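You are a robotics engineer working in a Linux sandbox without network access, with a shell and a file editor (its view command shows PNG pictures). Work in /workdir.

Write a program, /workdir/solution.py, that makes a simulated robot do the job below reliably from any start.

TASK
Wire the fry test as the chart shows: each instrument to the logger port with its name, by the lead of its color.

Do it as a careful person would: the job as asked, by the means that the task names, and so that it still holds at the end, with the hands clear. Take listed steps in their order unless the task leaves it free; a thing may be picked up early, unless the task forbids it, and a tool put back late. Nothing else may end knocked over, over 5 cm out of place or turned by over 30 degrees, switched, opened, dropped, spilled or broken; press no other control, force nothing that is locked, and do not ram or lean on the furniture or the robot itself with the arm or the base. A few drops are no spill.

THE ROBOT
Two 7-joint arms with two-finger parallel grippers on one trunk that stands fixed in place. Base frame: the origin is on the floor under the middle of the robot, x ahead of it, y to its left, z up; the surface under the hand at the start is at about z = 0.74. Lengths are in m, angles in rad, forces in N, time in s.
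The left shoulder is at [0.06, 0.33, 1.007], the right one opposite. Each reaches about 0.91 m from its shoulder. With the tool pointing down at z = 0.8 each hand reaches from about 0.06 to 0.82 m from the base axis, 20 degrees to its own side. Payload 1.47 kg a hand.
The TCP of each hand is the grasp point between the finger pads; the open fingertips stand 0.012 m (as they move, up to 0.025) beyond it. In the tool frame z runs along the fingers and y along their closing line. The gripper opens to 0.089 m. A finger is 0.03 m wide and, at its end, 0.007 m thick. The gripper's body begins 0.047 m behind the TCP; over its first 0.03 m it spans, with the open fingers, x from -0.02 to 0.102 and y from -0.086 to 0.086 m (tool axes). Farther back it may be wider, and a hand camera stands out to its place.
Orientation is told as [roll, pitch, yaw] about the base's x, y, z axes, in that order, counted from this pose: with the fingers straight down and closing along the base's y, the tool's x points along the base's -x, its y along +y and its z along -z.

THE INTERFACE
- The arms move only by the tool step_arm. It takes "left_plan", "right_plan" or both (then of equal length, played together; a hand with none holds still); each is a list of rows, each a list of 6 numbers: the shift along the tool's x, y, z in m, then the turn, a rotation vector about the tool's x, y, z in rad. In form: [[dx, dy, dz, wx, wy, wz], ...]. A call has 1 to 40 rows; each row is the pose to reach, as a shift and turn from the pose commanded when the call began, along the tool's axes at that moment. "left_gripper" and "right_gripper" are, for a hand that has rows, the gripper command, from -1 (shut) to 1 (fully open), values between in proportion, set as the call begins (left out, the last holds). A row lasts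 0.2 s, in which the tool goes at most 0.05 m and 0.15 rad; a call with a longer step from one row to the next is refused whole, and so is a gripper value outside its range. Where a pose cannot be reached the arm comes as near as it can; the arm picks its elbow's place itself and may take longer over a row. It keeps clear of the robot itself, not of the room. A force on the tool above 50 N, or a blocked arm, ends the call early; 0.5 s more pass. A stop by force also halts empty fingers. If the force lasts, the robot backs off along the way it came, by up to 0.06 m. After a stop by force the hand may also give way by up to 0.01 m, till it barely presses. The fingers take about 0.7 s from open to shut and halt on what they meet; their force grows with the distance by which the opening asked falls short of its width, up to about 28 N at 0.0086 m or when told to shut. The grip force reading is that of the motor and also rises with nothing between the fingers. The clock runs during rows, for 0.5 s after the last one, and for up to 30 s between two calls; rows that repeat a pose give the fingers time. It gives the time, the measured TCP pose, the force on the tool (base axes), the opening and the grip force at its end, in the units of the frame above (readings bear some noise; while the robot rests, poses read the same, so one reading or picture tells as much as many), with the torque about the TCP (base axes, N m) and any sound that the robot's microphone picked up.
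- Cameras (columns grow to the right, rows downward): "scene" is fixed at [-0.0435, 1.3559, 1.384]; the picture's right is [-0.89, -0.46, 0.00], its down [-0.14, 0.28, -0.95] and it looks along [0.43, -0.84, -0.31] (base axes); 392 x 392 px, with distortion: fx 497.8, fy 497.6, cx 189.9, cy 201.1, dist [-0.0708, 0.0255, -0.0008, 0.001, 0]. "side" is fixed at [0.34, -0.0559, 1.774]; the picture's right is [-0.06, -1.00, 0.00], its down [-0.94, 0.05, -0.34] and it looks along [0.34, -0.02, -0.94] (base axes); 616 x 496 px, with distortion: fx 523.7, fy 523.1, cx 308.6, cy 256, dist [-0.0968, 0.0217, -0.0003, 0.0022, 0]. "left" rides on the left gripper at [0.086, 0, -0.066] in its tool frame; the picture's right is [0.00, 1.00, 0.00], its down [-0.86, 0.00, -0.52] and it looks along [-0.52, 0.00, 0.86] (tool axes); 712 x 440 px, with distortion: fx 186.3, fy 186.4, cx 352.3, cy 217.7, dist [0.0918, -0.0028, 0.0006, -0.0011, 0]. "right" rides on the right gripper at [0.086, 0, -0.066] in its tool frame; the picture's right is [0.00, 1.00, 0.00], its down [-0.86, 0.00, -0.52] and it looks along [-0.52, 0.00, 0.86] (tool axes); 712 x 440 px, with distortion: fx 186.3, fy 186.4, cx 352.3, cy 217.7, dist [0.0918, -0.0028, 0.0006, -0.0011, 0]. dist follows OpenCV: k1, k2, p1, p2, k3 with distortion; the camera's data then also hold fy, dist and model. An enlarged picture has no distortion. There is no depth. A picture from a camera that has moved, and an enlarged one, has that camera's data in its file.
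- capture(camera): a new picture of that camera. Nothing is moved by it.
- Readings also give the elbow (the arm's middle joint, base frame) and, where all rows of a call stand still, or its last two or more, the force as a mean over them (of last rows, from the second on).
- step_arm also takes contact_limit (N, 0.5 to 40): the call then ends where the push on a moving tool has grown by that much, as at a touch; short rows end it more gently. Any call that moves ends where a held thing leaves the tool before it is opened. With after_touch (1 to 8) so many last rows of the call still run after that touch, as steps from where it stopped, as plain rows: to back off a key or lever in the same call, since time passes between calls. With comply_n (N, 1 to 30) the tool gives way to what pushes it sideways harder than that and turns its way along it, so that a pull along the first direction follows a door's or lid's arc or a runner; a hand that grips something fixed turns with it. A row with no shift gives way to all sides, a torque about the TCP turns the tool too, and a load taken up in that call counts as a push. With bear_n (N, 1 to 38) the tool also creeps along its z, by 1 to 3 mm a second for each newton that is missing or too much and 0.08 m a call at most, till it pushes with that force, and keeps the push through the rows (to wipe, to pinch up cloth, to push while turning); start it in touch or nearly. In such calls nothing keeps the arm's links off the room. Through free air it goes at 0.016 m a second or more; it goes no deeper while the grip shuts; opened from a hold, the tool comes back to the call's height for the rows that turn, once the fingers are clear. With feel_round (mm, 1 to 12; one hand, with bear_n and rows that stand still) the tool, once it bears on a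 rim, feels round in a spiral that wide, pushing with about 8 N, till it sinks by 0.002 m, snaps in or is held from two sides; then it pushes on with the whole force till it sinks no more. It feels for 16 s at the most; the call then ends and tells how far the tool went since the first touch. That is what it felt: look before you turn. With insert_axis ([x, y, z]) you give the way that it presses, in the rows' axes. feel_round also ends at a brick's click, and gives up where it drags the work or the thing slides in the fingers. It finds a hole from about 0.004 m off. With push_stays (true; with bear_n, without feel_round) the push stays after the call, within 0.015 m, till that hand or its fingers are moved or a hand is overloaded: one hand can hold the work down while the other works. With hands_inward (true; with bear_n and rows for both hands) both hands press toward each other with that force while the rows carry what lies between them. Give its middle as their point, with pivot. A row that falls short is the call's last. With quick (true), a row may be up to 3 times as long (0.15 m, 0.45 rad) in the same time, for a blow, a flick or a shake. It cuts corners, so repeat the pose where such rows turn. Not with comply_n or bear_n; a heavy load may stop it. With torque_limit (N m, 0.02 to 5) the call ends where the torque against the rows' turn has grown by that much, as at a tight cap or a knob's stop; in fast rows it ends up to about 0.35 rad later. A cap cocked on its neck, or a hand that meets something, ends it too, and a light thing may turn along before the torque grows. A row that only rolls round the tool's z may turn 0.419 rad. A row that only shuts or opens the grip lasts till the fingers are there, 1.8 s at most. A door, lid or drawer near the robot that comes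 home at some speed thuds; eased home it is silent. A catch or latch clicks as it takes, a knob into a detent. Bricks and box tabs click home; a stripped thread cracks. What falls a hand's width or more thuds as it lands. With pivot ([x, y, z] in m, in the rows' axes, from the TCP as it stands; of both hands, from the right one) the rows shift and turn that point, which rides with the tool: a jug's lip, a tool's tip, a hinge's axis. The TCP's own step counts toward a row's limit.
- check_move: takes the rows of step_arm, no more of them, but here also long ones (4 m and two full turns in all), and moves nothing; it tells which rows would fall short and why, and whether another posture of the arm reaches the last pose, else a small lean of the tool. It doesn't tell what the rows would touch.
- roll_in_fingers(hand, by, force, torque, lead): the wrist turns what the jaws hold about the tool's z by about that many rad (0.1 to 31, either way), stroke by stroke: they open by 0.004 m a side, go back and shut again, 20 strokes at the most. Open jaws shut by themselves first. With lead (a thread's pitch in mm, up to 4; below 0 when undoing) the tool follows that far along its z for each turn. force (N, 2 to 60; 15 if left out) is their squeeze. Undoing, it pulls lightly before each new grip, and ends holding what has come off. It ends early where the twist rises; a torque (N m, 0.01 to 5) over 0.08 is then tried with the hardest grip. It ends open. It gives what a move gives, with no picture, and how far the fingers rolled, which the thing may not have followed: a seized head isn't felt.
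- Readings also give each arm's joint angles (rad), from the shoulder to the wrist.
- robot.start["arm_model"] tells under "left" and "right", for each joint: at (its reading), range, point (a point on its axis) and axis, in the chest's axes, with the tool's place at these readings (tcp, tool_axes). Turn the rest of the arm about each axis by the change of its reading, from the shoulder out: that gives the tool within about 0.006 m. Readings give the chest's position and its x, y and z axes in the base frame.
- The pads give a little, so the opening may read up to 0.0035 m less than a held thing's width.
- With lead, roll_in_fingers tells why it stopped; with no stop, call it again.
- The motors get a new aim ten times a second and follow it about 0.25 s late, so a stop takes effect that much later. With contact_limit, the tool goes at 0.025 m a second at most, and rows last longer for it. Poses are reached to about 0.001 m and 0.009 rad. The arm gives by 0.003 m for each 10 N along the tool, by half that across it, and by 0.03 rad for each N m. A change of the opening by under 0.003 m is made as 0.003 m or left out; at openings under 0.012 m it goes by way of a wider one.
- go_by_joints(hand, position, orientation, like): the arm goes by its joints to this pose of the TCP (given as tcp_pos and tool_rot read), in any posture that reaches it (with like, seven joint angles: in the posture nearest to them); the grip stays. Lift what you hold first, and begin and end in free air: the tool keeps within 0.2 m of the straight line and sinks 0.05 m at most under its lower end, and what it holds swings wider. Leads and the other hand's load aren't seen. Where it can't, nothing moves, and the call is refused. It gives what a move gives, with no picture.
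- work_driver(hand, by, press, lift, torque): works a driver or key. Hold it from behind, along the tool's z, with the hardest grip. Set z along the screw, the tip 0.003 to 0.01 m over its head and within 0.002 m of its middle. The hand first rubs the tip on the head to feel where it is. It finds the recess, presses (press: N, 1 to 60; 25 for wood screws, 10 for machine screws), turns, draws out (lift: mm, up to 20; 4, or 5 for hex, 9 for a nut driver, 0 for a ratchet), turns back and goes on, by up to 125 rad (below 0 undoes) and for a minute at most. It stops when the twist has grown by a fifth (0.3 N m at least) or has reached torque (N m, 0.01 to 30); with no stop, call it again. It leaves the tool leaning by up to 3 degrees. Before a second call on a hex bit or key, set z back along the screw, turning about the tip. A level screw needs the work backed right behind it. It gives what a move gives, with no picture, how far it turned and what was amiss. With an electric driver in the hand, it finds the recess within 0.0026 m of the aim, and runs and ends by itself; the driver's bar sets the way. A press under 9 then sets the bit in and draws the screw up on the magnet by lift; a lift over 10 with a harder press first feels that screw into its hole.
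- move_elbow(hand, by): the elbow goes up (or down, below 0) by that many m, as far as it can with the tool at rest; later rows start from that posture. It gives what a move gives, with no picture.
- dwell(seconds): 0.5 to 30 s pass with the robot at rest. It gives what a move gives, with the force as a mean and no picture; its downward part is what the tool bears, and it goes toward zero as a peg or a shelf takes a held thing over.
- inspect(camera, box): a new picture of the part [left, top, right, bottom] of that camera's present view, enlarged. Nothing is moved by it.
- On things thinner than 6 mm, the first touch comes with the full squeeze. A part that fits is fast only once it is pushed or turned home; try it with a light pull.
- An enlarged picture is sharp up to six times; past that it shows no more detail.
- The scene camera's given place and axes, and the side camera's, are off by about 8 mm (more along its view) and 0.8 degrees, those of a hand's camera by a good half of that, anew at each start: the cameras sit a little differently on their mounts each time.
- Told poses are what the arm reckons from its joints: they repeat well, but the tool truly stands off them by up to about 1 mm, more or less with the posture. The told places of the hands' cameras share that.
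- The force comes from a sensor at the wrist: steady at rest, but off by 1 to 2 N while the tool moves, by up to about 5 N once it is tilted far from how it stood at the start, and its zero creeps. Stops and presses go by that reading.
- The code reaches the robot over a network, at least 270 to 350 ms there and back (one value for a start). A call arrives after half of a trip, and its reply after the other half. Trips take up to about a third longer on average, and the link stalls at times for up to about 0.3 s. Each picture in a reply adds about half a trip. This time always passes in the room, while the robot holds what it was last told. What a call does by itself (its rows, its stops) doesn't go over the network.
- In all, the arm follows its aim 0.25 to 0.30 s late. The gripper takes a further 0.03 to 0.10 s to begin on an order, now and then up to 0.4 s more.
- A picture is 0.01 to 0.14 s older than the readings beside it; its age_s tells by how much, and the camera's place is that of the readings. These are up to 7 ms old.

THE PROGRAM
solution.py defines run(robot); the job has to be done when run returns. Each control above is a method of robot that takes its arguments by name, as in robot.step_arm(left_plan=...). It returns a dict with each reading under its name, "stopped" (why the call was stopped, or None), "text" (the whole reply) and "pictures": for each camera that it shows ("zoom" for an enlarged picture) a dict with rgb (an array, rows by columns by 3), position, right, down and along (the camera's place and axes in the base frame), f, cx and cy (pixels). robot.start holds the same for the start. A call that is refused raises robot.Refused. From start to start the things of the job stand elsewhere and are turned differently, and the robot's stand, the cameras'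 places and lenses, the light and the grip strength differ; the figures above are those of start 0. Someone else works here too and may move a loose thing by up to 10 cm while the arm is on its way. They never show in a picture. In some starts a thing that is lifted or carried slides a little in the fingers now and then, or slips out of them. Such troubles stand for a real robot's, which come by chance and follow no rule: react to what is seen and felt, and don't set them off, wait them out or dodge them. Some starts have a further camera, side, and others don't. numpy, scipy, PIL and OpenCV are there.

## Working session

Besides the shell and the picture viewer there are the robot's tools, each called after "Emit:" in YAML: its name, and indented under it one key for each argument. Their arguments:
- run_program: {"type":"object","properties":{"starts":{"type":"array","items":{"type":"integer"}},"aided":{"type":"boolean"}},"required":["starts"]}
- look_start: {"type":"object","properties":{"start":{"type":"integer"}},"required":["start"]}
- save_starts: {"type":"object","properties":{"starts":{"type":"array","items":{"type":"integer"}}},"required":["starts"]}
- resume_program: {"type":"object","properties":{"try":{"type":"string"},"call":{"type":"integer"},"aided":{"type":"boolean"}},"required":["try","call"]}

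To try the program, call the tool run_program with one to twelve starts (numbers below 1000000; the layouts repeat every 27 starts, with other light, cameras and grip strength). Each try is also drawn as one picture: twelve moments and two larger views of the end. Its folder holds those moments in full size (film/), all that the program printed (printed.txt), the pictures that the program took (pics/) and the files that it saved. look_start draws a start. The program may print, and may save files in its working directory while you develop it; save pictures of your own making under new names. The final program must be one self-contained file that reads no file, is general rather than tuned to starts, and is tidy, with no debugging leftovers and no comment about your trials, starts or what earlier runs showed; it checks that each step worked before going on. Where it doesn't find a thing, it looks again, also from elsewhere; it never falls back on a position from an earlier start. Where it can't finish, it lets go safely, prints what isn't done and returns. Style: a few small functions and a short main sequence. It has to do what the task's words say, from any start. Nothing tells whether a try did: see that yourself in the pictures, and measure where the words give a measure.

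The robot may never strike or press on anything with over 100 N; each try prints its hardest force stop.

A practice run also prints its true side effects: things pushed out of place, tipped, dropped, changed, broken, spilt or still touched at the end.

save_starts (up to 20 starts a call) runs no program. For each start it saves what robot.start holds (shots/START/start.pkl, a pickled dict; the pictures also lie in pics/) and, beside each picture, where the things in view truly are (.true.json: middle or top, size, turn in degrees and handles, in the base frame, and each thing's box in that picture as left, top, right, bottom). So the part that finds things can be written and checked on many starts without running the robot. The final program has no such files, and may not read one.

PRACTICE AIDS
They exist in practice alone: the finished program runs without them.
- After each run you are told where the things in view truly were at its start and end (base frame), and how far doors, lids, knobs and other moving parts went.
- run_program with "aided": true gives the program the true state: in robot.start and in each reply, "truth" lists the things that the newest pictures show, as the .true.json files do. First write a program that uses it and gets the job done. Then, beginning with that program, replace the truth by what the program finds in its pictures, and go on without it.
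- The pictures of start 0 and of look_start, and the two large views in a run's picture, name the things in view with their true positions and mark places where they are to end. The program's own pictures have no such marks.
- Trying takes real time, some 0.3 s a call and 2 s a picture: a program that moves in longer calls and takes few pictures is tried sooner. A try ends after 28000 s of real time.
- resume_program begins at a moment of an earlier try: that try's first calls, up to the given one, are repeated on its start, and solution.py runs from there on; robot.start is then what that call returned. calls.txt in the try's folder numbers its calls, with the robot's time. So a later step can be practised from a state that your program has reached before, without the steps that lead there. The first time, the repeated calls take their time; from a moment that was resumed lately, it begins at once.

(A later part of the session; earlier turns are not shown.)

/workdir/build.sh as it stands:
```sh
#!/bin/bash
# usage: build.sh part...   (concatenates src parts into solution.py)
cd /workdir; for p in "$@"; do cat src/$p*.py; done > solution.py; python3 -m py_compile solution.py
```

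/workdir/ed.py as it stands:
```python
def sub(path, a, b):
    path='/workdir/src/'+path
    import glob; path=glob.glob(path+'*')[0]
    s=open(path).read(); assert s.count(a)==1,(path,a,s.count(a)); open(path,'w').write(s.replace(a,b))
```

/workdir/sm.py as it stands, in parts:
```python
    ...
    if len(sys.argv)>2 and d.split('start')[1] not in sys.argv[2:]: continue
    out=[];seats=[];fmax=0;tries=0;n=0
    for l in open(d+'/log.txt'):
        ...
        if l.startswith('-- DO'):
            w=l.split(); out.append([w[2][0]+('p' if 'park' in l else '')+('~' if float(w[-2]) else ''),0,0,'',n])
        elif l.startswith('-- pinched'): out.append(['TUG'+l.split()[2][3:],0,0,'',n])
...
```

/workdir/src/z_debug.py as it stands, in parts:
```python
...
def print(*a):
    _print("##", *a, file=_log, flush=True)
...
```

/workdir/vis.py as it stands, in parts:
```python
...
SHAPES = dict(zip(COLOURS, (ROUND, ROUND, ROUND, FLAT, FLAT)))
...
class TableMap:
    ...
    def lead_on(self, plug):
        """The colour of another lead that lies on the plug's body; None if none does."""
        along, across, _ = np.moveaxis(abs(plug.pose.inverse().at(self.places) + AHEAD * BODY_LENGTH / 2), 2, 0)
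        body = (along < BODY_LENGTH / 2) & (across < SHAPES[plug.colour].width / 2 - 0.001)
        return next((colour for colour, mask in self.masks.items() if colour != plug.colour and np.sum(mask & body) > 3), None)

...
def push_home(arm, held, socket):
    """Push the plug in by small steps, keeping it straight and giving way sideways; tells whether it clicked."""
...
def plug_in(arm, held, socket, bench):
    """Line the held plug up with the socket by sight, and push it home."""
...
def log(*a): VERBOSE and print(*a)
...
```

```bash
cd /workdir && cat > t_seat.py <<'E'
import glob,re,numpy as np
from rec import load
R=[];A=[]
for run in ('011','014','015','019','020'):
    for d in sorted(glob.glob(f'runs/{run}_start*')):
        L=open(d+'/log.txt').read().split('\n'); S=[(i,l) for i,l in enumerate(L) if l.startswith('-- seat')][-10:]
        if len(S)<10 or len({l.split()[2] for _,l in S})<5: continue
        V=np.array([[float(x) for x in re.findall(r'-?\d+\.\d*',l)] for _,l in S]); arm=np.array(['left' in L[i-1] for i,_ in S])
        if V[:,-1].min()<.5: continue
        x=V[:,0]; r=x-np.where(arm,np.median(x[arm]),np.median(x[~arm])); R.append(r); A.append(V)
        if r.min()<-.8: print(d[5:],x,arm.sum(),V[r.argmin()])
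R=np.array(R);A=np.array(A); print(len(R)); print('mean',A[...,0].mean(0).round(2)); print('sd',R.std(0).round(2),'min',R.min(0).round(1)); print('match min',A[...,-1].min(0)); print('pitch',A[...,4].mean(0).round(1),A[...,4].std(0).round(1))
E
python3 t_seat.py
```

```text
011_start18 [ 0.3 -0.2  0.1 -0.9 -1.7 -0.2 -0.1 -0.   0.3  0.8] 5 [-1.7   0.3   0.7   0.8  -1.7  -2.8   0.83]
014_start20 [ 0.3 -1.5  0.  -0.5 -0.6  0.1  0.2  0.3  0.4  0.5] 6 [-1.5   0.8   0.5  -0.1   2.4   0.2   0.94]
015_start2045 [ 0.2  0.2  0.5  0.2 -0.8 -0.   0.2  0.2  0.4  0.7] 6 [-0.8  -0.2   0.5   0.1  -0.7  -1.2   0.91]
015_start387654 [ 0.4  0.6  0.5  0.3 -0.5 -0.1  0.4  0.1  0.5  0.6] 5 [-0.5  0.9  0.6  0.4 -1.1 -0.3  1. ]
015_start512345 [ 0.5 -0.   0.  -0.9 -1.  -0.2 -0.5 -0.2  0.3  0.2] 6 [-0.9  0.3  0.4 -0.2 -0.6 -0.8  1. ]
015_start700003 [ 0.4  0.   0.9  0.4 -0.7  0.1  0.2  0.5  0.2  0.5] 6 [-0.7  -0.    0.3  -0.3  -0.7  -1.5   0.98]
019_start1084 [-0.  -0.1  0.3 -0.  -0.7 -0.4  0.   0.3  0.4  0.8] 6 [-0.7   0.2   0.6   0.5  -0.    0.2   0.87]
020_start2700 [ 0.7  0.5  0.3 -1.  -1.2 -0.7  0.4  0.4 -0.5  0.8] 4 [-1.2  0.7  1.2 -0.5 -0.9 -0.3  1. ]
020_start2718 [ 0.1 -0.2  0.  -2.  -0.4 -0.2  0.4  0.   0.1  0.7] 5 [-2.   -0.    0.7  -0.5  -3.   -0.5   0.98]
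020_start2722 [ 0.3  0.2  0.4 -0.3 -0.7  0.1  0.8  0.7  0.8  0.7] 4 [-0.7   0.1   1.1  -0.2  -0.5  -0.7   0.96]
49
mean [ 0.21 -0.02  0.41 -0.06 -0.35  0.09  0.26  0.31  0.38  0.69]
sd [0.33 0.29 0.24 0.43 0.41 0.26 0.16 0.24 0.22 0.35] min [-0.7 -1.2 -0.4 -1.8 -1.5 -0.7 -0.4 -0.8 -0.9 -0.7]
match min [0.74 0.8  0.62 0.67 0.83 0.79 0.74 0.65 0.74 0.65]
pitch [ 0.9  0.5  0.3 -0.3 -0.9 -0.  -0.4 -0.3 -0.   0. ] [0.9 1.  0.4 0.6 0.5 0.4 0.4 0.6 0.4 0.6]
```

```bash
cd /workdir && python3 - <<'E'
from ed import sub
sub('c_','''    filled: bool = False
''','''    filled: bool = False
    pressed: bool = False   # whether its plug, having looked a little out, has been pressed once more
''')
sub('h_','''        if np.linalg.norm((arm.pose @ held).pos - socket.pose.pos) > SHAPES[socket.colour].pin + 0.002:
            plug_in(arm, held, socket, bench)
        elif not push_home(arm, held, socket):
''','''        out = np.linalg.norm((arm.pose @ held).pos - socket.pose.pos)
        socket.pressed = out < SHAPES[socket.colour].pin + 0.002
        if not socket.pressed:
            plug_in(arm, held, socket, bench)
        elif not push_home(arm, held, socket) and out > SURELY_OUT:
''')
sub('h_','''SIDE_GIVE =''','''MAYBE_OUT, SURELY_OUT = 0.0014, 0.003     # how far a plug's face may seem to stand off its socket
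SIDE_GIVE =''')
sub('j_','''plug.pose.pos[0] > socket.pose.pos[0] - 0.0025''','''socket.pose.pos[0] - plug.pose.pos[0] < (SURELY_OUT if socket.pressed else MAYBE_OUT)''')
sub('g_','max(socket.misses - 1, 0)','max(socket.misses - 1, -1)')
sub('j_','socket.misses >= (1 if table.lead_on(job.plug) else 2)','socket.misses >= (0 if table.lead_on(job.plug) else 2)')
sub('c_','''    misses: int = 0         # how often the fingers have failed to get its plug where it lies now''','''    misses: int = 0         # the failed tries to take its plug since it was last held, less the tugs at its cord''')
E
./build.sh a_ b_ c_ d_ e_ f_ g_ h_ i_ j_ z_
```

```text
(no output)
```

Emit:
run_program:
  starts: [5418,5409,5412,5400,5408,5404,5403,5410,5406]

```text
start 5418: the program ran to its end; ended at 976 s after 518 calls; force stops 0; side effects: none; picture: runs/021_start5418/film.png
truly, at the start (base frame, m): yellow lead middle [0.579, 0.208, 0.743]; yellow plug middle [0.675, 0.36, 0.746], turned -88.0 degrees; yellow plug middle [0.657, 0.05, 0.746], turned -93.0 degrees; red lead middle [0.569, 0.167, 0.744]; red plug middle [0.664, 0.238, 0.746], turned -120.0 degrees; red plug middle [0.575, 0.046, 0.746], turned -112.0 degrees; green lead middle [0.609, -0.196, 0.743]; green plug middle [0.654, -0.078, 0.746], turned -85.0 degrees; green plug middle [0.672, -0.307, 0.746], turned -85.0 degrees; white lead middle [0.537, -0.211, 0.743]; white plug middle [0.59, -0.04, 0.746], turned -80.0 degrees; white plug middle [0.642, -0.356, 0.745], turned -80.0 degrees; blue lead middle [0.542, -0.229, 0.743]; blue plug middle [0.664, -0.013, 0.745], turned -88.0 degrees; blue plug middle [0.637, -0.43, 0.745], turned -90.0 degrees
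truly, at the end (base frame, m): yellow lead middle [0.589, 0.184, 0.757]; yellow plug middle [0.703, 0.27, 0.776], turned -90.0 degrees; yellow plug middle [0.703, 0.104, 0.776], turned -90.0 degrees; red lead middle [0.621, 0.121, 0.764]; red plug middle [0.703, 0.185, 0.776], turned -91.0 degrees; red plug middle [0.703, 0.062, 0.776], turned -90.0 degrees; green lead middle [0.624, -0.061, 0.766]; green plug middle [0.703, 0.02, 0.776], turned -91.0 degrees; green plug middle [0.703, -0.145, 0.776], turned -90.0 degrees; white lead middle [0.595, -0.142, 0.755]; white plug middle [0.7, -0.022, 0.776], turned -90.0 degrees; white plug middle [0.7, -0.235, 0.776], turned -90.0 degrees; blue lead middle [0.571, -0.207, 0.753]; blue plug middle [0.7, -0.064, 0.776], turned -90.0 degrees; blue plug middle [0.7, -0.325, 0.776], turned -90.0 degrees

start 5409: the program ran to its end; ended at 951 s after 510 calls; force stops 0; side effects: none; picture: runs/021_start5409/film.png
truly, at the start (base frame, m): yellow lead middle [0.573, 0.244, 0.744]; yellow plug middle [0.689, 0.373, 0.746], turned -104.0 degrees; yellow plug middle [0.619, 0.072, 0.746], turned -107.0 degrees; red lead middle [0.577, 0.216, 0.743]; red plug middle [0.602, 0.332, 0.747], turned -80.0 degrees; red plug middle [0.655, 0.119, 0.746], turned -79.0 degrees; green lead middle [0.616, -0.206, 0.743]; green plug middle [0.667, -0.09, 0.746], turned -88.0 degrees; green plug middle [0.673, -0.32, 0.746], turned -88.0 degrees; white lead middle [0.51, -0.212, 0.743]; white plug middle [0.579, -0.047, 0.746], turned -86.0 degrees; white plug middle [0.599, -0.368, 0.746], turned -86.0 degrees; blue lead middle [0.565, -0.211, 0.743]; blue plug middle [0.676, -0.004, 0.745], turned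 -91.0 degrees; blue plug middle [0.668, -0.422, 0.745], turned -91.0 degrees
truly, at the end (base frame, m): yellow lead middle [0.604, 0.215, 0.757]; yellow plug middle [0.703, 0.27, 0.776], turned -90.0 degrees; yellow plug middle [0.703, 0.104, 0.776], turned -90.0 degrees; red lead middle [0.627, 0.139, 0.762]; red plug middle [0.703, 0.185, 0.777], turned -90.0 degrees; red plug middle [0.703, 0.062, 0.776], turned -89.0 degrees; green lead middle [0.624, -0.061, 0.767]; green plug middle [0.703, 0.02, 0.776], turned -91.0 degrees; green plug middle [0.703, -0.145, 0.776], turned -90.0 degrees; white lead middle [0.592, -0.131, 0.757]; white plug middle [0.7, -0.022, 0.776], turned -90.0 degrees; white plug middle [0.7, -0.235, 0.776], turned -90.0 degrees; blue lead middle [0.558, -0.196, 0.753]; blue plug middle [0.7, -0.064, 0.776], turned -91.0 degrees; blue plug middle [0.7, -0.325, 0.776], turned -90.0 degrees

start 5412: the program ran to its end; ended at 916 s after 508 calls; force stops 0; side effects: none; picture: runs/021_start5412/film.png
truly, at the start (base frame, m): yellow lead middle [0.608, 0.235, 0.743]; yellow plug middle [0.739, 0.351, 0.746], turned -111.0 degrees; yellow plug middle [0.625, 0.064, 0.746], turned -110.0 degrees; red lead middle [0.597, 0.211, 0.744]; red plug middle [0.652, 0.318, 0.747], turned -95.0 degrees; red plug middle [0.646, 0.092, 0.746], turned -101.0 degrees; green lead middle [0.587, -0.2, 0.743]; green plug middle [0.617, -0.076, 0.746], turned -78.0 degrees; green plug middle [0.663, -0.302, 0.746], turned -78.0 degrees; white lead middle [0.558, -0.2, 0.743]; white plug middle [0.638, -0.039, 0.745], turned -90.0 degrees; white plug middle [0.638, -0.361, 0.745], turned -90.0 degrees; blue lead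 middle [0.476, -0.175, 0.726]; blue plug middle [0.626, 0.003, 0.745], turned -103.0 degrees; blue plug middle [0.531, -0.404, 0.746], turned -105.0 degrees
truly, at the end (base frame, m): yellow lead middle [0.61, 0.219, 0.759]; yellow plug middle [0.703, 0.27, 0.776], turned -90.0 degrees; yellow plug middle [0.703, 0.104, 0.776], turned -90.0 degrees; red lead middle [0.64, 0.143, 0.766]; red plug middle [0.703, 0.185, 0.776], turned -90.0 degrees; red plug middle [0.703, 0.062, 0.776], turned -89.0 degrees; green lead middle [0.624, -0.061, 0.766]; green plug middle [0.703, 0.02, 0.776], turned -90.0 degrees; green plug middle [0.703, -0.145, 0.776], turned -90.0 degrees; white lead middle [0.591, -0.128, 0.757]; white plug middle [0.7, -0.022, 0.776], turned -90.0 degrees; white plug middle [0.7, -0.235, 0.776], turned -89.0 degrees; blue lead middle [0.555, -0.191, 0.753]; blue plug middle [0.7, -0.064, 0.776], turned -90.0 degrees; blue plug middle [0.7, -0.325, 0.776], turned -90.0 degrees

start 5400: the program ran to its end; ended at 1060 s after 561 calls; force stops 0; side effects: none; picture: runs/021_start5400/film.png
truly, at the start (base frame, m): yellow lead middle [0.542, 0.11, 0.744]; yellow plug middle [0.665, 0.235, 0.747], turned -106.0 degrees; yellow plug middle [0.577, -0.062, 0.747], turned -106.0 degrees; red lead middle [0.596, 0.222, 0.743]; red plug middle [0.682, 0.309, 0.746], turned -109.0 degrees; red plug middle [0.612, 0.101, 0.746], turned -109.0 degrees; green lead middle [0.588, -0.235, 0.743]; green plug middle [0.651, -0.125, 0.746], turned -95.0 degrees; green plug middle [0.631, -0.354, 0.746], turned -95.0 degrees; white lead middle [0.566, -0.24, 0.743]; white plug middle [0.65, -0.081, 0.745], turned -92.0 degrees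; white plug middle [0.641, -0.403, 0.745], turned -92.0 degrees; blue lead middle [0.506, -0.214, 0.741]; blue plug middle [0.652, -0.031, 0.745], turned -102.0 degrees; blue plug middle [0.568, -0.441, 0.745], turned -102.0 degrees
truly, at the end (base frame, m): yellow lead middle [0.589, 0.135, 0.757]; yellow plug middle [0.703, 0.22, 0.776], turned -90.0 degrees; yellow plug middle [0.703, 0.054, 0.776], turned -90.0 degrees; red lead middle [0.621, 0.071, 0.764]; red plug middle [0.703, 0.135, 0.776], turned -91.0 degrees; red plug middle [0.703, 0.012, 0.776], turned -89.0 degrees; green lead middle [0.624, -0.111, 0.766]; green plug middle [0.703, -0.03, 0.776], turned -90.0 degrees; green plug middle [0.703, -0.195, 0.776], turned -90.0 degrees; white lead middle [0.591, -0.177, 0.756]; white plug middle [0.7, -0.072, 0.776], turned -90.0 degrees; white plug middle [0.7, -0.285, 0.776], turned -90.0 degrees; blue lead middle [0.556, -0.239, 0.753]; blue plug middle [0.7, -0.114, 0.776], turned -90.0 degrees; blue plug middle [0.7, -0.375, 0.776], turned -90.0 degrees

start 5408: the program ran to its end; ended at 951 s after 522 calls; force stops 0; side effects: none; picture: runs/021_start5408/film.png
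truly, at the start (base frame, m): yellow lead middle [0.568, 0.328, 0.743]; yellow plug middle [0.661, 0.477, 0.746], turned -94.0 degrees; yellow plug middle [0.64, 0.167, 0.746], turned -94.0 degrees; red lead middle [0.523, 0.262, 0.744]; red plug middle [0.616, 0.341, 0.747], turned -113.0 degrees; red plug middle [0.529, 0.14, 0.746], turned -113.0 degrees; green lead middle [0.607, -0.106, 0.743]; green plug middle [0.651, 0.013, 0.746], turned -85.0 degrees; green plug middle [0.67, -0.216, 0.746], turned -85.0 degrees; white lead middle [0.55, -0.116, 0.743]; white plug middle [0.592, 0.058, 0.746], turned -77.0 degrees; white plug middle [0.663, -0.256, 0.745], turned -77.0 degrees; blue lead middle [0.565, -0.11, 0.744]; blue plug middle [0.674, 0.054, 0.745], turned -91.0 degrees; blue plug middle [0.666, -0.364, 0.745], turned -91.0 degrees
truly, at the end (base frame, m): yellow lead middle [0.589, 0.285, 0.757]; yellow plug middle [0.703, 0.37, 0.777], turned -90.0 degrees; yellow plug middle [0.703, 0.204, 0.776], turned -90.0 degrees; red lead middle [0.621, 0.221, 0.764]; red plug middle [0.703, 0.285, 0.776], turned -91.0 degrees; red plug middle [0.703, 0.162, 0.776], turned -90.0 degrees; green lead middle [0.625, 0.04, 0.763]; green plug middle [0.703, 0.12, 0.776], turned -91.0 degrees; green plug middle [0.703, -0.045, 0.776], turned -90.0 degrees; white lead middle [0.595, -0.033, 0.755]; white plug middle [0.7, 0.078, 0.776], turned -91.0 degrees; white plug middle [0.7, -0.135, 0.776], turned -89.0 degrees; blue lead middle [0.596, -0.039, 0.758]; blue plug middle [0.7, 0.035, 0.776], turned -89.0 degrees; blue plug middle [0.7, -0.225, 0.776], turned -90.0 degrees

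start 5404: the program ran to its end; ended at 873 s after 486 calls; force stops 0; side effects: none; picture: runs/021_start5404/film.png
truly, at the start (base frame, m): yellow lead middle [0.581, 0.27, 0.745]; yellow plug middle [0.705, 0.415, 0.746], turned -105.0 degrees; yellow plug middle [0.626, 0.115, 0.746], turned -105.0 degrees; red lead middle [0.556, 0.277, 0.743]; red plug middle [0.617, 0.383, 0.746], turned -94.0 degrees; red plug middle [0.602, 0.164, 0.746], turned -94.0 degrees; green lead middle [0.561, -0.157, 0.743]; green plug middle [0.61, -0.04, 0.746], turned -88.0 degrees; green plug middle [0.62, -0.27, 0.746], turned -88.0 degrees; white lead middle [0.524, -0.149, 0.744]; white plug middle [0.633, 0.004, 0.745], turned -93.0 degrees; white plug middle [0.568, -0.311, 0.746], turned -94.0 degrees; blue lead middle [0.525, -0.167, 0.743]; blue plug middle [0.607, 0.05, 0.745], turned -83.0 degrees; blue plug middle [0.654, -0.365, 0.745], turned -84.0 degrees
truly, at the end (base frame, m): yellow lead middle [0.599, 0.198, 0.758]; yellow plug middle [0.703, 0.32, 0.776], turned -90.0 degrees; yellow plug middle [0.703, 0.154, 0.776], turned -90.0 degrees; red lead middle [0.635, 0.194, 0.764]; red plug middle [0.703, 0.235, 0.776], turned -90.0 degrees; red plug middle [0.703, 0.112, 0.776], turned -90.0 degrees; green lead middle [0.624, -0.011, 0.766]; green plug middle [0.703, 0.07, 0.776], turned -91.0 degrees; green plug middle [0.703, -0.095, 0.776], turned -90.0 degrees; white lead middle [0.592, -0.083, 0.757]; white plug middle [0.7, 0.028, 0.776], turned -90.0 degrees; white plug middle [0.7, -0.185, 0.776], turned -90.0 degrees; blue lead middle [0.556, -0.153, 0.753]; blue plug middle [0.7, -0.014, 0.776], turned -90.0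 degrees; blue plug middle [0.7, -0.275, 0.776], turned -90.0 degrees

start 5403: the program ran to its end; ended at 933 s after 512 calls; force stops 0; side effects: none; picture: runs/021_start5403/film.png
truly, at the start (base frame, m): yellow lead middle [0.516, 0.172, 0.743]; yellow plug middle [0.585, 0.333, 0.746], turned -85.0 degrees; yellow plug middle [0.61, 0.024, 0.746], turned -85.0 degrees; red lead middle [0.609, 0.207, 0.743]; red plug middle [0.687, 0.302, 0.746], turned -103.0 degrees; red plug middle [0.637, 0.088, 0.746], turned -103.0 degrees; green lead middle [0.549, -0.185, 0.745]; green plug middle [0.576, -0.062, 0.747], turned -79.0 degrees; green plug middle [0.628, -0.285, 0.747], turned -77.0 degrees; white lead middle [0.588, -0.26, 0.743]; white plug middle [0.671, -0.101, 0.745], turned -91.0 degrees; white plug middle [0.664, -0.423, 0.745], turned -91.0 degrees; blue lead middle [0.532, -0.241, 0.743]; blue plug middle [0.665, -0.048, 0.745], turned -96.0 degrees; blue plug middle [0.62, -0.463, 0.745], turned -96.0 degrees
truly, at the end (base frame, m): yellow lead middle [0.589, 0.135, 0.756]; yellow plug middle [0.703, 0.22, 0.776], turned -90.0 degrees; yellow plug middle [0.703, 0.054, 0.776], turned -90.0 degrees; red lead middle [0.621, 0.071, 0.764]; red plug middle [0.703, 0.135, 0.776], turned -90.0 degrees; red plug middle [0.703, 0.012, 0.776], turned -89.0 degrees; green lead middle [0.624, -0.111, 0.764]; green plug middle [0.703, -0.03, 0.776], turned -91.0 degrees; green plug middle [0.703, -0.195, 0.776], turned -89.0 degrees; white lead middle [0.591, -0.179, 0.756]; white plug middle [0.7, -0.072, 0.776], turned -90.0 degrees; white plug middle [0.7, -0.285, 0.776], turned -90.0 degrees; blue lead middle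 [0.556, -0.249, 0.753]; blue plug middle [0.7, -0.114, 0.776], turned -90.0 degrees; blue plug middle [0.7, -0.375, 0.776], turned -90.0 degrees

start 5410: the program ran to its end; ended at 928 s after 519 calls; force stops 0; side effects: none; picture: runs/021_start5410/film.png
truly, at the start (base frame, m): yellow lead middle [0.495, 0.204, 0.743]; yellow plug middle [0.567, 0.364, 0.746], turned -86.0 degrees; yellow plug middle [0.587, 0.054, 0.746], turned -86.0 degrees; red lead middle [0.594, 0.176, 0.743]; red plug middle [0.625, 0.295, 0.746], turned -79.0 degrees; red plug middle [0.668, 0.079, 0.746], turned -79.0 degrees; green lead middle [0.563, -0.192, 0.745]; green plug middle [0.607, -0.078, 0.747], turned -90.0 degrees; green plug middle [0.629, -0.301, 0.747], turned -84.0 degrees; white lead middle [0.578, -0.209, 0.743]; white plug middle [0.65, -0.045, 0.745], turned -88.0 degrees; white plug middle [0.663, -0.367, 0.745], turned -88.0 degrees; blue lead middle [0.539, -0.217, 0.743]; blue plug middle [0.624, 0.002, 0.745], turned -84.0 degrees; blue plug middle [0.667, -0.414, 0.745], turned -84.0 degrees
truly, at the end (base frame, m): yellow lead middle [0.589, 0.184, 0.757]; yellow plug middle [0.703, 0.27, 0.776], turned -90.0 degrees; yellow plug middle [0.703, 0.104, 0.776], turned -90.0 degrees; red lead middle [0.623, 0.121, 0.759]; red plug middle [0.703, 0.185, 0.776], turned -90.0 degrees; red plug middle [0.703, 0.062, 0.776], turned -89.0 degrees; green lead middle [0.624, -0.061, 0.766]; green plug middle [0.703, 0.02, 0.776], turned -91.0 degrees; green plug middle [0.703, -0.145, 0.776], turned -89.0 degrees; white lead middle [0.592, -0.133, 0.756]; white plug middle [0.7, -0.022, 0.776], turned -90.0 degrees; white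 plug middle [0.7, -0.235, 0.776], turned -90.0 degrees; blue lead middle [0.557, -0.203, 0.753]; blue plug middle [0.7, -0.064, 0.776], turned -90.0 degrees; blue plug middle [0.7, -0.325, 0.776], turned -90.0 degrees

start 5406: the program ran to its end; ended at 929 s after 488 calls; force stops 0; side effects: none; picture: runs/021_start5406/film.png
truly, at the start (base frame, m): yellow lead middle [0.583, 0.267, 0.743]; yellow plug middle [0.663, 0.424, 0.746], turned -89.0 degrees; yellow plug middle [0.668, 0.114, 0.746], turned -89.0 degrees; red lead middle [0.537, 0.207, 0.743]; red plug middle [0.599, 0.313, 0.747], turned -94.0 degrees; red plug middle [0.583, 0.093, 0.746], turned -94.0 degrees; green lead middle [0.559, -0.144, 0.743]; green plug middle [0.619, -0.032, 0.746], turned -93.0 degrees; green plug middle [0.607, -0.262, 0.746], turned -93.0 degrees; white lead middle [0.54, -0.133, 0.743]; white plug middle [0.648, 0.011, 0.745], turned -101.0 degrees; white plug middle [0.589, -0.306, 0.745], turned -101.0 degrees; blue lead middle [0.501, -0.159, 0.743]; blue plug middle [0.607, 0.051, 0.745], turned -90.0 degrees; blue plug middle [0.61, -0.367, 0.745], turned -90.0 degrees
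truly, at the end (base frame, m): yellow lead middle [0.589, 0.235, 0.757]; yellow plug middle [0.703, 0.32, 0.776], turned -90.0 degrees; yellow plug middle [0.703, 0.154, 0.776], turned -90.0 degrees; red lead middle [0.621, 0.171, 0.764]; red plug middle [0.703, 0.235, 0.776], turned -91.0 degrees; red plug middle [0.703, 0.112, 0.776], turned -89.0 degrees; green lead middle [0.624, -0.011, 0.766]; green plug middle [0.703, 0.07, 0.776], turned -90.0 degrees; green plug middle [0.703, -0.095, 0.776], turned -90.0 degrees; white lead middle [0.591, -0.078, 0.758]; white plug middle [0.7, 0.028, 0.776], turned -90.0 degrees; white plug middle [0.7, -0.185, 0.777], turned -90.0 degrees; blue lead middle [0.556, -0.151, 0.753]; blue plug middle [0.7, -0.014, 0.776], turned -90.0 degrees; blue plug middle [0.7, -0.275, 0.776], turned -90.0 degrees
```

```bash
cd /workdir && mkdir -p old/src6 && cp src/* old/src6/ && python3 - <<'E'
s=open('sm.py').read()
s=s.replace("w=l.split(); out.append([w[2][0]+","w=l.split(); v=[float(x) for x in re.findall(r'-?\\d+\\.\\d*',l)]; out.append([(w[2][0] if -.13<v[1]-Y0<.16 else w[2][0].upper())+")
s=s.replace("    out=[];seats","    Y0={0:-.03,1:.02,2:.07,3:-.03,4:.07,6:.07,7:.07,8:.12,11:.12,14:.07,20:.07,22:-.03,23:-.08,24:-.03}.get(int(d.split('start')[1])%27,.02)\n    out=[];seats")
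open('sm.py','w').write(s)
E
python3 sm.py 021
```

```text
5400: gp wx218 rp y21 b13 g16 Yp <281: fingers' way> Yp~ r22 G18 R18 W22 B18 Y20 | seats 0.6 0.3 0.7 0.2 0.1 0.8 0.8 1.1 0.8 1.2 (10)
5403: rp y15 r19 Gp bp w12 bp g16 b21 R19 G14 W18 Y23 B17 | seats 0.3 0.4 0.5 0.2 -0.1 0.6 0.3 0.6 0.7 0.7 (10)
5404: gp w20 rp y13 r22 Wp b21 G18 G21 W14 Y18 B15 R16 | seats -0.3 0.3 0.5 0.5 -0. 0.5 0.4 0.6 0.5 0.2 (10)
5406: Rp y17 r16 gp bp w16 b16 G13 R22 G15 W21 Y16 B24 | seats 0.3 0.8 1. 1. 0. -0. 0.3 0.2 0.2 0.5 (10)
5408: Rp y14 r23 gp wp bp~ b18 w17 g22 G22 R17 Y37 W22 B15 | seats -0. 0.1 0.5 -0.8 -0.7 0.1 0.4 0.6 0.7 2. (10)
5409: rp Rp y19 r18 bp w20 gp b14 g13 G16 W13 B20 R34 Y20 | seats 0.2 -0. 0.5 0.7 0.1 0.5 0.5 0.8 0.7 0.7 (10)
5410: r22 y17 gp wp bp w24 gp b17 g31 G22 R12 W26 Y23 B20 | seats -0.6 -0.5 0.2 -0.1 -0.1 -0.2 0.4 0.5 0.7 0.4 (10)
5412: gp w19 b17 g15 rp Rp rp y12 r18 G10 W21 Y21 R19 B19 | seats 2.1 1.3 1.6 1.1 0.4 0.3 0.5 0.8 0.6 0.7 (10)
5418: y36 r17 gp bp w22 b13 g14 G16 R39 <310: the fingers reach the > R21 Y17 W22 B20 | seats -0.3 -0.2 0.4 0.3 -0.1 -0.3 0.1 -0.1 0.4 0.6 (10)
```

```bash
cd /workdir && cat > t_hi.py <<'E'
import glob,re,sys,numpy as np
for run in sys.argv[2:]:
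  for d in sorted(glob.glob(f'runs/{run}_start*')):
    cur=None;P=[]
    for l in open(d+'/log.txt'):
        if l.startswith('-- DO'): do=l.split()[2][0]+' '+l.split()[-1][0]+' '+re.findall(r'-?\d+\.\d*',l)[4][:5]
        if l.startswith('-- in hand'): ih=l[11:].strip()
        if l.startswith('-- hole'): cur=[do,ih,[]]; P.append(cur)
        if l.startswith('-- push') and cur: cur[2].append([float(x) for x in re.findall(r'-?\d+\.\d*',l)]+['True' in l])
    for do,ih,F in P:
        F=np.array(F)
        if len(F) and -F[:,3].min()>float(sys.argv[1]):
            k=np.argmax(F[:,-1]) if F[:,-1].any() else -1
            print(d[5:],do,re.sub(' +',' ',ih),'click' ,k,'of',len(F)); print('    ',' '.join(f'{f[0]:.1f}:{-f[3]:.0f},{f[4]:.0f},{f[5]:.0f}' for f in F))
E
python3 t_hi.py 29 019 020 021 | cut -c1-210
```

```text
019_start1080 y l 0.219 [ 4.3 0.1 -0.8 -0.2 -1. -0.1] 1.0 click -1 of 16
     4.1:0,-0,0 6.8:0,0,-0 9.3:-0,-0,-0 11.9:0,-0,-0 14.4:-0,-0,-0 16.8:-0,-0,-0 19.3:0,-0,-0 20.2:4,0,1 20.2:10,1,1 20.2:16,2,2 20.1:19,1,2 20.3:25,2,2 20.2:30,3,3 20.2:36,3,4 20.2:38,3,2 20.3:44,4,2
019_start1084 g l 0.069 [ 2.1 -0.2 -0.6 -0.3 4.6 -0.1] 1.0 click 11 of 13
     3.5:-0,0,0 5.2:2,0,-1 6.3:4,-0,-2 8.0:8,1,-0 10.9:6,1,-1 11.3:9,1,0 12.1:13,2,0 12.7:17,1,1 13.6:20,3,2 13.6:26,3,3 14.8:26,3,1 17.2:26,2,-0 17.4:31,3,2
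019_start1088 g r -0.04 [ 4.5 1.1 -0.7 0.7 -3.2 0. ] 1.0 click 11 of 13
     3.7:0,0,0 6.4:0,0,-0 7.1:3,0,-1 9.3:3,0,-2 10.7:6,-1,-1 13.3:5,-0,-2 14.5:9,-1,-1 15.0:12,-2,0 15.7:16,-2,0 16.3:20,-3,2 18.3:18,-1,-2 18.7:25,-3,2 18.9:30,-4,2
019_start1091 y l 0.203 [ 3.6 -0.3 -1.2 -0.4 3.2 0.2] 1.0 click 12 of 14
     3.7:1,-0,0 6.4:0,0,0 7.2:4,0,-2 9.4:5,-0,-2 10.3:8,0,0 12.4:7,0,-2 13.6:10,0,-0 14.7:14,1,2 14.9:18,0,1 15.2:23,1,3 15.4:27,2,3 15.5:31,1,2 19.8:25,0,-2 19.9:31,1,0
019_start1098 b r -0.06 [ 0.1 0.2 1.7 -1.2 -0. 0.2] 0.61 click -1 of 13
     2.5:3,0,0 2.5:8,-1,1 2.5:14,-2,2 2.7:16,-2,1 2.8:22,-3,2 2.8:27,-4,3 3.1:29,-3,1 3.2:32,-2,1 3.8:34,-2,0 6.2:34,-1,-1 7.6:33,-1,-2 11.1:31,0,-5 12.7:33,-0,-2
020_start2709 r l 0.185 [ 0.1 0.4 0.2 -0.1 0.2 0.1] 0.9 click 10 of 12
     3.7:1,-1,0 4.9:3,-1,1 7.1:4,-1,0 8.4:5,-1,0 9.8:8,0,1 10.3:11,1,1 10.7:16,1,2 10.9:23,1,3 10.9:26,2,2 11.0:29,2,2 15.3:22,-0,-2 15.4:30,0,0
020_start2709 g l 0.02 [ 3.9 0.6 -1.6 -0.4 -0.6 -0. ] 1.0 click 14 of 15
     3.6:-0,0,0 5.8:1,0,-1 7.8:3,1,-2 9.5:3,-0,-3 11.8:4,0,-2 12.5:7,1,-1 13.3:13,3,1 13.3:17,4,2 13.4:23,5,3 13.5:26,4,2 13.4:30,4,2 14.0:31,4,2 14.5:34,4,1 14.6:38,4,2 20.3:32,2,-2
020_start2712 y l 0.103 [ 0.1 -0.9 0.5 1.8 0.3 -0. ] 0.86 click -1 of 19
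     1.8:4,1,2 2.7:7,2,2 5.4:6,1,0 6.6:9,1,1 7.0:12,1,2 7.8:16,2,2 8.2:18,2,2 8.4:22,3,2 8.8:25,3,2 10.1:28,3,2 10.4:30,3,2 10.5:35,3,2 10.8:37,3,3 11.0:39,3,4 11.1:39,2,4 11.9:38,1,3 12.8:39,2,5 13.3:39,1,4 13
020_start2712 y l 0.103 [-0. -0. -0.9 -2. -0.2 -0.1] 0.76 click 12 of 14
     2.6:3,-1,-2 4.3:3,-2,-2 5.7:6,-0,-0 8.0:7,-0,-2 9.3:9,0,-1 10.2:14,2,1 10.5:16,1,1 11.4:19,2,2 11.6:24,2,2 13.3:25,2,1 13.9:28,3,2 14.0:31,3,1 14.6:35,3,2 14.8:38,3,2
020_start2718 y l 0.103 [ 3.7 -0.3 -0.8 0.2 -2.8 -0.1] 1.0 click 13 of 15
     4.0:0,-0,0 5.4:2,-1,-2 7.0:4,-0,-2 8.3:7,-0,-2 10.5:8,-1,-2 11.9:10,0,-0 12.8:15,1,2 13.0:20,2,2 13.4:24,3,2 13.7:27,2,2 13.7:30,2,2 13.8:34,4,2 14.2:38,3,3 18.8:30,1,-2 18.9:36,2,-0
021_start5408 y l 0.369 [ 4.1 1.1 -1.2 -0.6 -2.8 0.2] 1.0 click 13 of 14
     4.5:0,-0,0 6.3:2,-0,-1 7.0:5,-0,-2 9.0:5,-1,-3 11.3:8,-1,-2 12.7:8,-1,-2 14.0:13,-0,1 14.3:17,-0,0 14.8:22,-0,1 14.8:28,-0,2 14.9:34,0,2 15.1:37,0,2 17.9:34,-0,0 21.3:33,-0,-2
021_start5409 r l 0.185 [0.1 0.2 0.1 0.8 0.1 0.1] 0.83 click 11 of 13
     3.4:2,-1,2 4.7:5,-0,1 6.8:5,0,1 8.3:6,0,0 9.1:9,0,0 9.7:14,1,2 10.1:16,2,2 11.1:20,1,2 12.4:21,1,2 12.4:27,1,2 12.6:31,2,2 14.9:29,1,0 15.0:34,2,1
021_start5410 g r 0.019 [ 0.1 1.3 0.6 -0.7 0.2 -0. ] 0.93 click 11 of 13
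     4.0:0,-0,1 5.4:3,-0,0 6.6:5,-0,0 8.6:4,-0,-1 10.1:7,-2,1 10.9:9,-2,0 11.8:14,-3,2 12.0:18,-3,2 12.1:23,-4,2 12.3:26,-4,2 12.4:31,-5,2 16.0:24,-1,-2 16.0:30,-3,0
021_start5418 y l 0.104 [ 2.6 -0.2 -0.7 0.6 -2.2 0.1] 1.0 click 12 of 14
     4.0:-0,1,0 5.5:2,0,-1 6.7:6,-0,-1 8.0:8,0,-0 10.2:8,0,-1 11.4:12,1,0 11.7:15,2,0 12.2:18,1,1 13.2:22,1,1 13.2:26,2,2 13.3:34,3,3 13.4:36,3,3 17.1:31,2,-0 17.3:36,2,1
021_start5418 r l 0.185 [ 4.5 0.3 -1.6 0.3 -3. -0.1] 1.0 click -1 of 15
     3.7:0,-0,-0 5.0:2,0,-1 7.0:3,-0,-3 8.4:6,0,-1 10.0:7,1,-1 12.1:10,1,-0 12.3:12,1,-0 13.1:18,1,2 13.1:24,3,3 13.2:26,2,1 13.3:32,3,2 13.4:34,2,2 13.4:38,3,2 15.7:39,3,1 20.7:33,1,-3
```

```bash
cd /workdir; ls; wc -l src/*; cat build.sh
```

```text
__pycache__
ba0.py
build.sh
col.py
ed.py
kin.py
lg.sh
lib0.py
meas.py
mkexp.py
mkres.py
mkvis.sh
mos.py
mos2.py
old
picks.py
pics
rec.py
runs
seg.sh
segd.py
shots
show.py
sm.py
solution.py
src
start0
t_bur.py
t_cases.py
t_cov.py
t_det.py
t_dim.py
t_efe.py
t_fit.py
t_hand.py
t_hi.py
t_inh.py
t_inh2.py
t_inh3.py
t_inh4.py
t_inh5.py
t_inh6.py
t_lean.py
t_mask.py
t_pk.py
t_pk2.py
t_plan.py
t_push.py
t_replay.py
t_seat.py
t_sock.py
t_st.py
t_tab.py
t_tq.py
v
vis.py
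   70 src/a_head.py
   63 src/b_view.py
  113 src/c_sockets.py
   88 src/d_arm.py
  235 src/e_plugs.py
   48 src/f_look.py
  135 src/g_hand.py
   78 src/h_insert.py
  143 src/i_plan.py
  125 src/j_main.py
   19 src/x_fault.py
    8 src/y_resume.py
   46 src/z_debug.py
 1171 total
#!/bin/bash
# usage: build.sh part...   (concatenates src parts into solution.py)
cd /workdir; for p in "$@"; do cat src/$p*.py; done > solution.py; python3 -m py_compile solution.py
```

```bash
cd /workdir; cat src/a_* src/b_* src/c_*
```

```text
"""Wire the fry test: both plugs of each lead go into the two sockets of its colour."""
from dataclasses import dataclass, replace
from functools import partial
from itertools import product

import cv2
import numpy as np
from scipy import ndimage
from scipy.optimize import least_squares
from scipy.spatial.transform import Rotation

COLOURS = ("yellow", "red", "green", "white", "blue")
WOOD_RGB = np.array([130.0, 105.0, 82.0])   # the table top under neutral light
TABLE_HEIGHT = 0.74                         # roughly; the sockets tell it better
AHEAD, LEFT, UP = np.eye(3)

# Plugs and sockets (m). A plug's axes are: along its pin, to its side, up.
BODY_LENGTH, BODY_EDGE, CONE_LENGTH, CORD_RADIUS = 0.030, 0.002, 0.010, 0.002
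PATCH_SIZE, SOCKET_HEIGHT = (0.026, 0.022), 0.0358


@dataclass(frozen=True)
class Shape:
    width: float
    height: float
    pin: float
    hole: tuple


ROUND, FLAT = Shape(0.013, 0.013, 0.014, (0.005, 0.005)), Shape(0.018, 0.011, 0.009, (0.0135, 0.006))
SHAPES = dict(zip(COLOURS, (ROUND, ROUND, ROUND, FLAT, FLAT)))


# ------------------------------------------------------------------ geometry

def turned(roll=0.0, pitch=0.0, yaw=0.0):
    return Rotation.from_euler("xyz", [roll, pitch, yaw]).as_matrix()


@dataclass
class Pose:
    pos: np.ndarray
    rot: np.ndarray

    def __matmul__(self, other):
        return Pose(self.at(other.pos), self.rot @ other.rot)

    def at(self, points):
        """Points given in this pose's axes, in the outer frame."""
        return self.pos + np.asarray(points) @ self.rot.T

    def inverse(self):
        return Pose(-self.pos @ self.rot, self.rot.T)

    def shifted(self, by):
        return Pose(self.pos + by, self.rot)

    def nudged(self, step):
        """This pose after a shift and a turn (six numbers) along its own axes."""
        return self @ Pose(np.asarray(step[:3]), Rotation.from_rotvec(step[3:]).as_matrix())

    def step_to(self, other):
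        step = self.inverse() @ other
        return np.r_[step.pos, Rotation.from_matrix(step.rot).as_rotvec()]

    @property
    def yaw(self):
        return np.arctan2(self.rot[1, 0], self.rot[0, 0])


# ------------------------------------------------------------------ pictures

def told_camera(picture):
    axes = np.array([picture["right"], picture["down"], picture["along"]]).T
    return Pose(np.array(picture["position"]), Rotation.from_matrix(axes).as_matrix())


class View:
    """An enlarged (so undistorted) picture of a hand's camera, its colours balanced."""

    def __init__(self, picture, arm):
        self.arm = arm
        self.told = told_camera(picture)
        self.f = picture["f"]
        self.centre = np.array([picture["cx"], picture["cy"]])
        self.rgb = cv2.GaussianBlur(picture["rgb"].astype(np.float32), (0, 0), 0.7) * arm.balance
        self.camera = self.told.nudged(arm.mount_error)

    @property
    def white_level(self):
        return 0.9 * np.median(self.rgb.max(axis=2))

    def project(self, points, camera=None):
        seen = (camera or self.camera).inverse().at(points)
        return seen[..., :2] / seen[..., 2:] * self.f + self.centre

    def on_plane(self, pixels, point, normal):
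        flat = (np.atleast_2d(pixels) - self.centre) / self.f
        rays = np.c_[flat, np.ones(len(flat))] @ self.camera.rot.T
        return self.camera.pos + rays * ((point - self.camera.pos) @ normal / (rays @ normal))[:, None]

    def scale(self, point):
        """Pixels to the metre at that point."""
        return self.f / self.camera.inverse().at(point)[2]

    def shows(self, pixels):
        return np.all((pixels > 2) & (pixels < np.array(self.rgb.shape[1::-1]) - 3), axis=-1)

    def sample(self, pixels):
        pixels = pixels.astype(np.float32)
        return cv2.remap(self.rgb, pixels[..., 0], pixels[..., 1], cv2.INTER_LINEAR, borderMode=cv2.BORDER_REPLICATE)


def colour_balance(pictures):
    """Gains that give the table top, which fills most of these pictures, its known hue."""
    wood = np.median(np.concatenate([p["rgb"].reshape(-1, 3) for p in pictures]), axis=0)
    gains = WOOD_RGB / wood
    return (gains / gains.mean()).astype(np.float32)


def colour_masks(rgb, white_level):
    hue, sat, val = cv2.split(cv2.cvtColor(rgb, cv2.COLOR_RGB2HSV))
    lit = val > 0.25 * white_level
    return {
        "yellow": lit & (hue > 37) & (hue < 66) & (sat > 0.55),
        "red": lit & ((hue < 12) | (hue > 335)) & (sat > 0.45),
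        "green": lit & (hue > 90) & (hue < 185) & (sat > 0.28),
        "blue": lit & (hue > 200) & (hue < 250) & (sat > 0.40),
        "white": (val > white_level) & (sat < 0.15),
        "wood": lit & (hue > 12) & (hue < 45) & (sat > 0.2) & (sat < 0.55),
    }


# ------------------------------------------------------------------ sockets

@dataclass(eq=False)
class Socket:
    colour: str
    pose: Pose              # at the hole's mouth, x pointing in
    filled: bool = False
    pressed: bool = False   # whether its plug, having looked a little out, has been pressed once more
    setbacks: int = 0       # how often the work on its plug has failed
    shifts: int = 0         # how often its plug has been moved on the table
    misses: int = 0         # the failed tries to take its plug since it was last held, less the tugs at its cord


def centroid(contour):
    moments = cv2.moments(contour)
    return np.array([moments["m10"], moments["m01"]]) / moments["m00"]


def pierced_patches(view, colour):
    """The contours of each patch of that colour that has a hole in it, and of the hole."""
    mask = colour_masks(view.rgb, view.white_level)[colour]
    contours, tree = cv2.findContours(mask.astype(np.uint8), cv2.RETR_CCOMP, cv2.CHAIN_APPROX_NONE)
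    return [(contours[link[3]], hole) for hole, link in zip(contours, tree[0] if contours else ())
            if link[3] >= 0 and cv2.contourArea(hole) >= 8]


def find_holes(view):
    """(colour, pixel, rough place) of each socket in the view."""
    for colour in COLOURS:
        for patch, hole in pierced_patches(view, colour):
            pixel = centroid(hole)
            place = view.on_plane(pixel, UP * (TABLE_HEIGHT + SOCKET_HEIGHT), UP)[0]
            border = view.on_plane(patch[:, 0], place, AHEAD)[:, 1:]
            low, high = border.min(axis=0), border.max(axis=0)
            share = cv2.contourArea(hole) / cv2.contourArea(patch)
            solid = cv2.contourArea(patch) > 0.92 * cv2.contourArea(cv2.convexHull(patch))
            if (solid and 0.02 < share < 0.35 and np.all(abs((high - low) / PATCH_SIZE - 1) < 0.25)
                    and np.linalg.norm((low + high) / 2 - place[1:]) < 0.002):
                yield colour, pixel, place


def sight_hole(view, socket):
    """Where a socket's hole is as this view has it; where it was known to be if it doesn't show."""
    known = socket.pose.pos
    for _, hole in pierced_patches(view, socket.colour):
        border = view.on_plane(hole[:, 0], known, AHEAD)
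        place = view.on_plane(centroid(hole), known, AHEAD)[0]
        whole = abs(np.ptp(border, axis=0)[1:] - SHAPES[socket.colour].hole).max() < 0.002
        if whole and np.linalg.norm(place - known) < 0.003:
            return Pose(place, socket.pose.rot)
    return socket.pose


def group_holes(views):
    """The sightings (view, pixel, place) of each socket, the two best seen of each colour."""
    groups = {colour: [] for colour in COLOURS}
    for view in views:
        for colour, pixel, place in find_holes(view):
            same = [g for g in groups[colour] if np.linalg.norm(g[0][2] - place) < 0.04]
            if same:
                same[0].append((view, pixel, place))
            else:
                groups[colour].append([(view, pixel, place)])
    return [(colour, group) for colour in COLOURS
            for group in sorted(groups[colour], key=len)[-2:] if len(group) > 1]


def adjust(groups, arms):
    """Solve for the sockets' places together with how each camera sits on its hand."""
    def misfit(unknowns):
        errors, places = unknowns[:12].reshape(2, 6), unknowns[12:].reshape(-1, 3)
        misses = [errors.ravel() / np.tile([0.004] * 3 + [0.007] * 3, 2)]
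        for (_, group), place in zip(groups, places):
            for view, pixel, _ in group:
                camera = view.told.nudged(errors[arms.index(view.arm)])
                misses.append((view.project(place, camera) - pixel) / 0.7)
        return np.concatenate(misses)

    guess = np.r_[np.zeros(12), np.ravel([group[0][2] for _, group in groups])]
    best = least_squares(misfit, guess, loss="soft_l1", x_scale=0.001).x
    for arm, error in zip(arms, best[:12].reshape(2, 6)):
        arm.mount_error = error
    return best[12:].reshape(-1, 3)


class Bench:
    """The row of instruments on the table, as their sockets tell it."""

    def __init__(self, sockets):
        self.sockets = sorted(sockets, key=lambda socket: socket.pose.pos[1])
        x, y, z = np.array([socket.pose.pos for socket in sockets]).T
        self.front, self.top = np.median(x), np.median(z) - SOCKET_HEIGHT
        self.left, self.centre, self.right = y.max() + 0.03, np.median(y), y.min() - 0.135
        self.ports = [min(pair, key=lambda socket: abs(socket.pose.pos[1] - self.centre))       # the logger's
                      for colour in COLOURS if (pair := [socket for socket in sockets if socket.colour == colour])]

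    def hides(self, places, eye):
        """Which of these places the eye can't see for the instruments and the plugs in them."""
        ways = places - eye
        y = eye[1] + ways[..., 1] * (self.front - eye[0]) / np.maximum(ways[..., 0], 1e-6)
        hidden = ((places[..., 0] > self.front - 0.002) & (np.maximum(y, places[..., 1]) > self.right)
                  & (np.minimum(y, places[..., 1]) < self.left))
        passing = eye + ways * (self.top + SOCKET_HEIGHT - eye[2]) / ways[..., 2:]
        for socket in self.sockets:
            if socket.filled:
                hidden |= (passing[..., 0] > self.front - 0.045) & (abs(passing[..., 1] - socket.pose.pos[1]) < 0.014)
        return hidden

    def touches(self, points):
        x, y, z = points.T
        return bool(np.any((x > self.front - 0.002) & (y > self.right) & (y < self.left) & (z < self.top + 0.085)))
```

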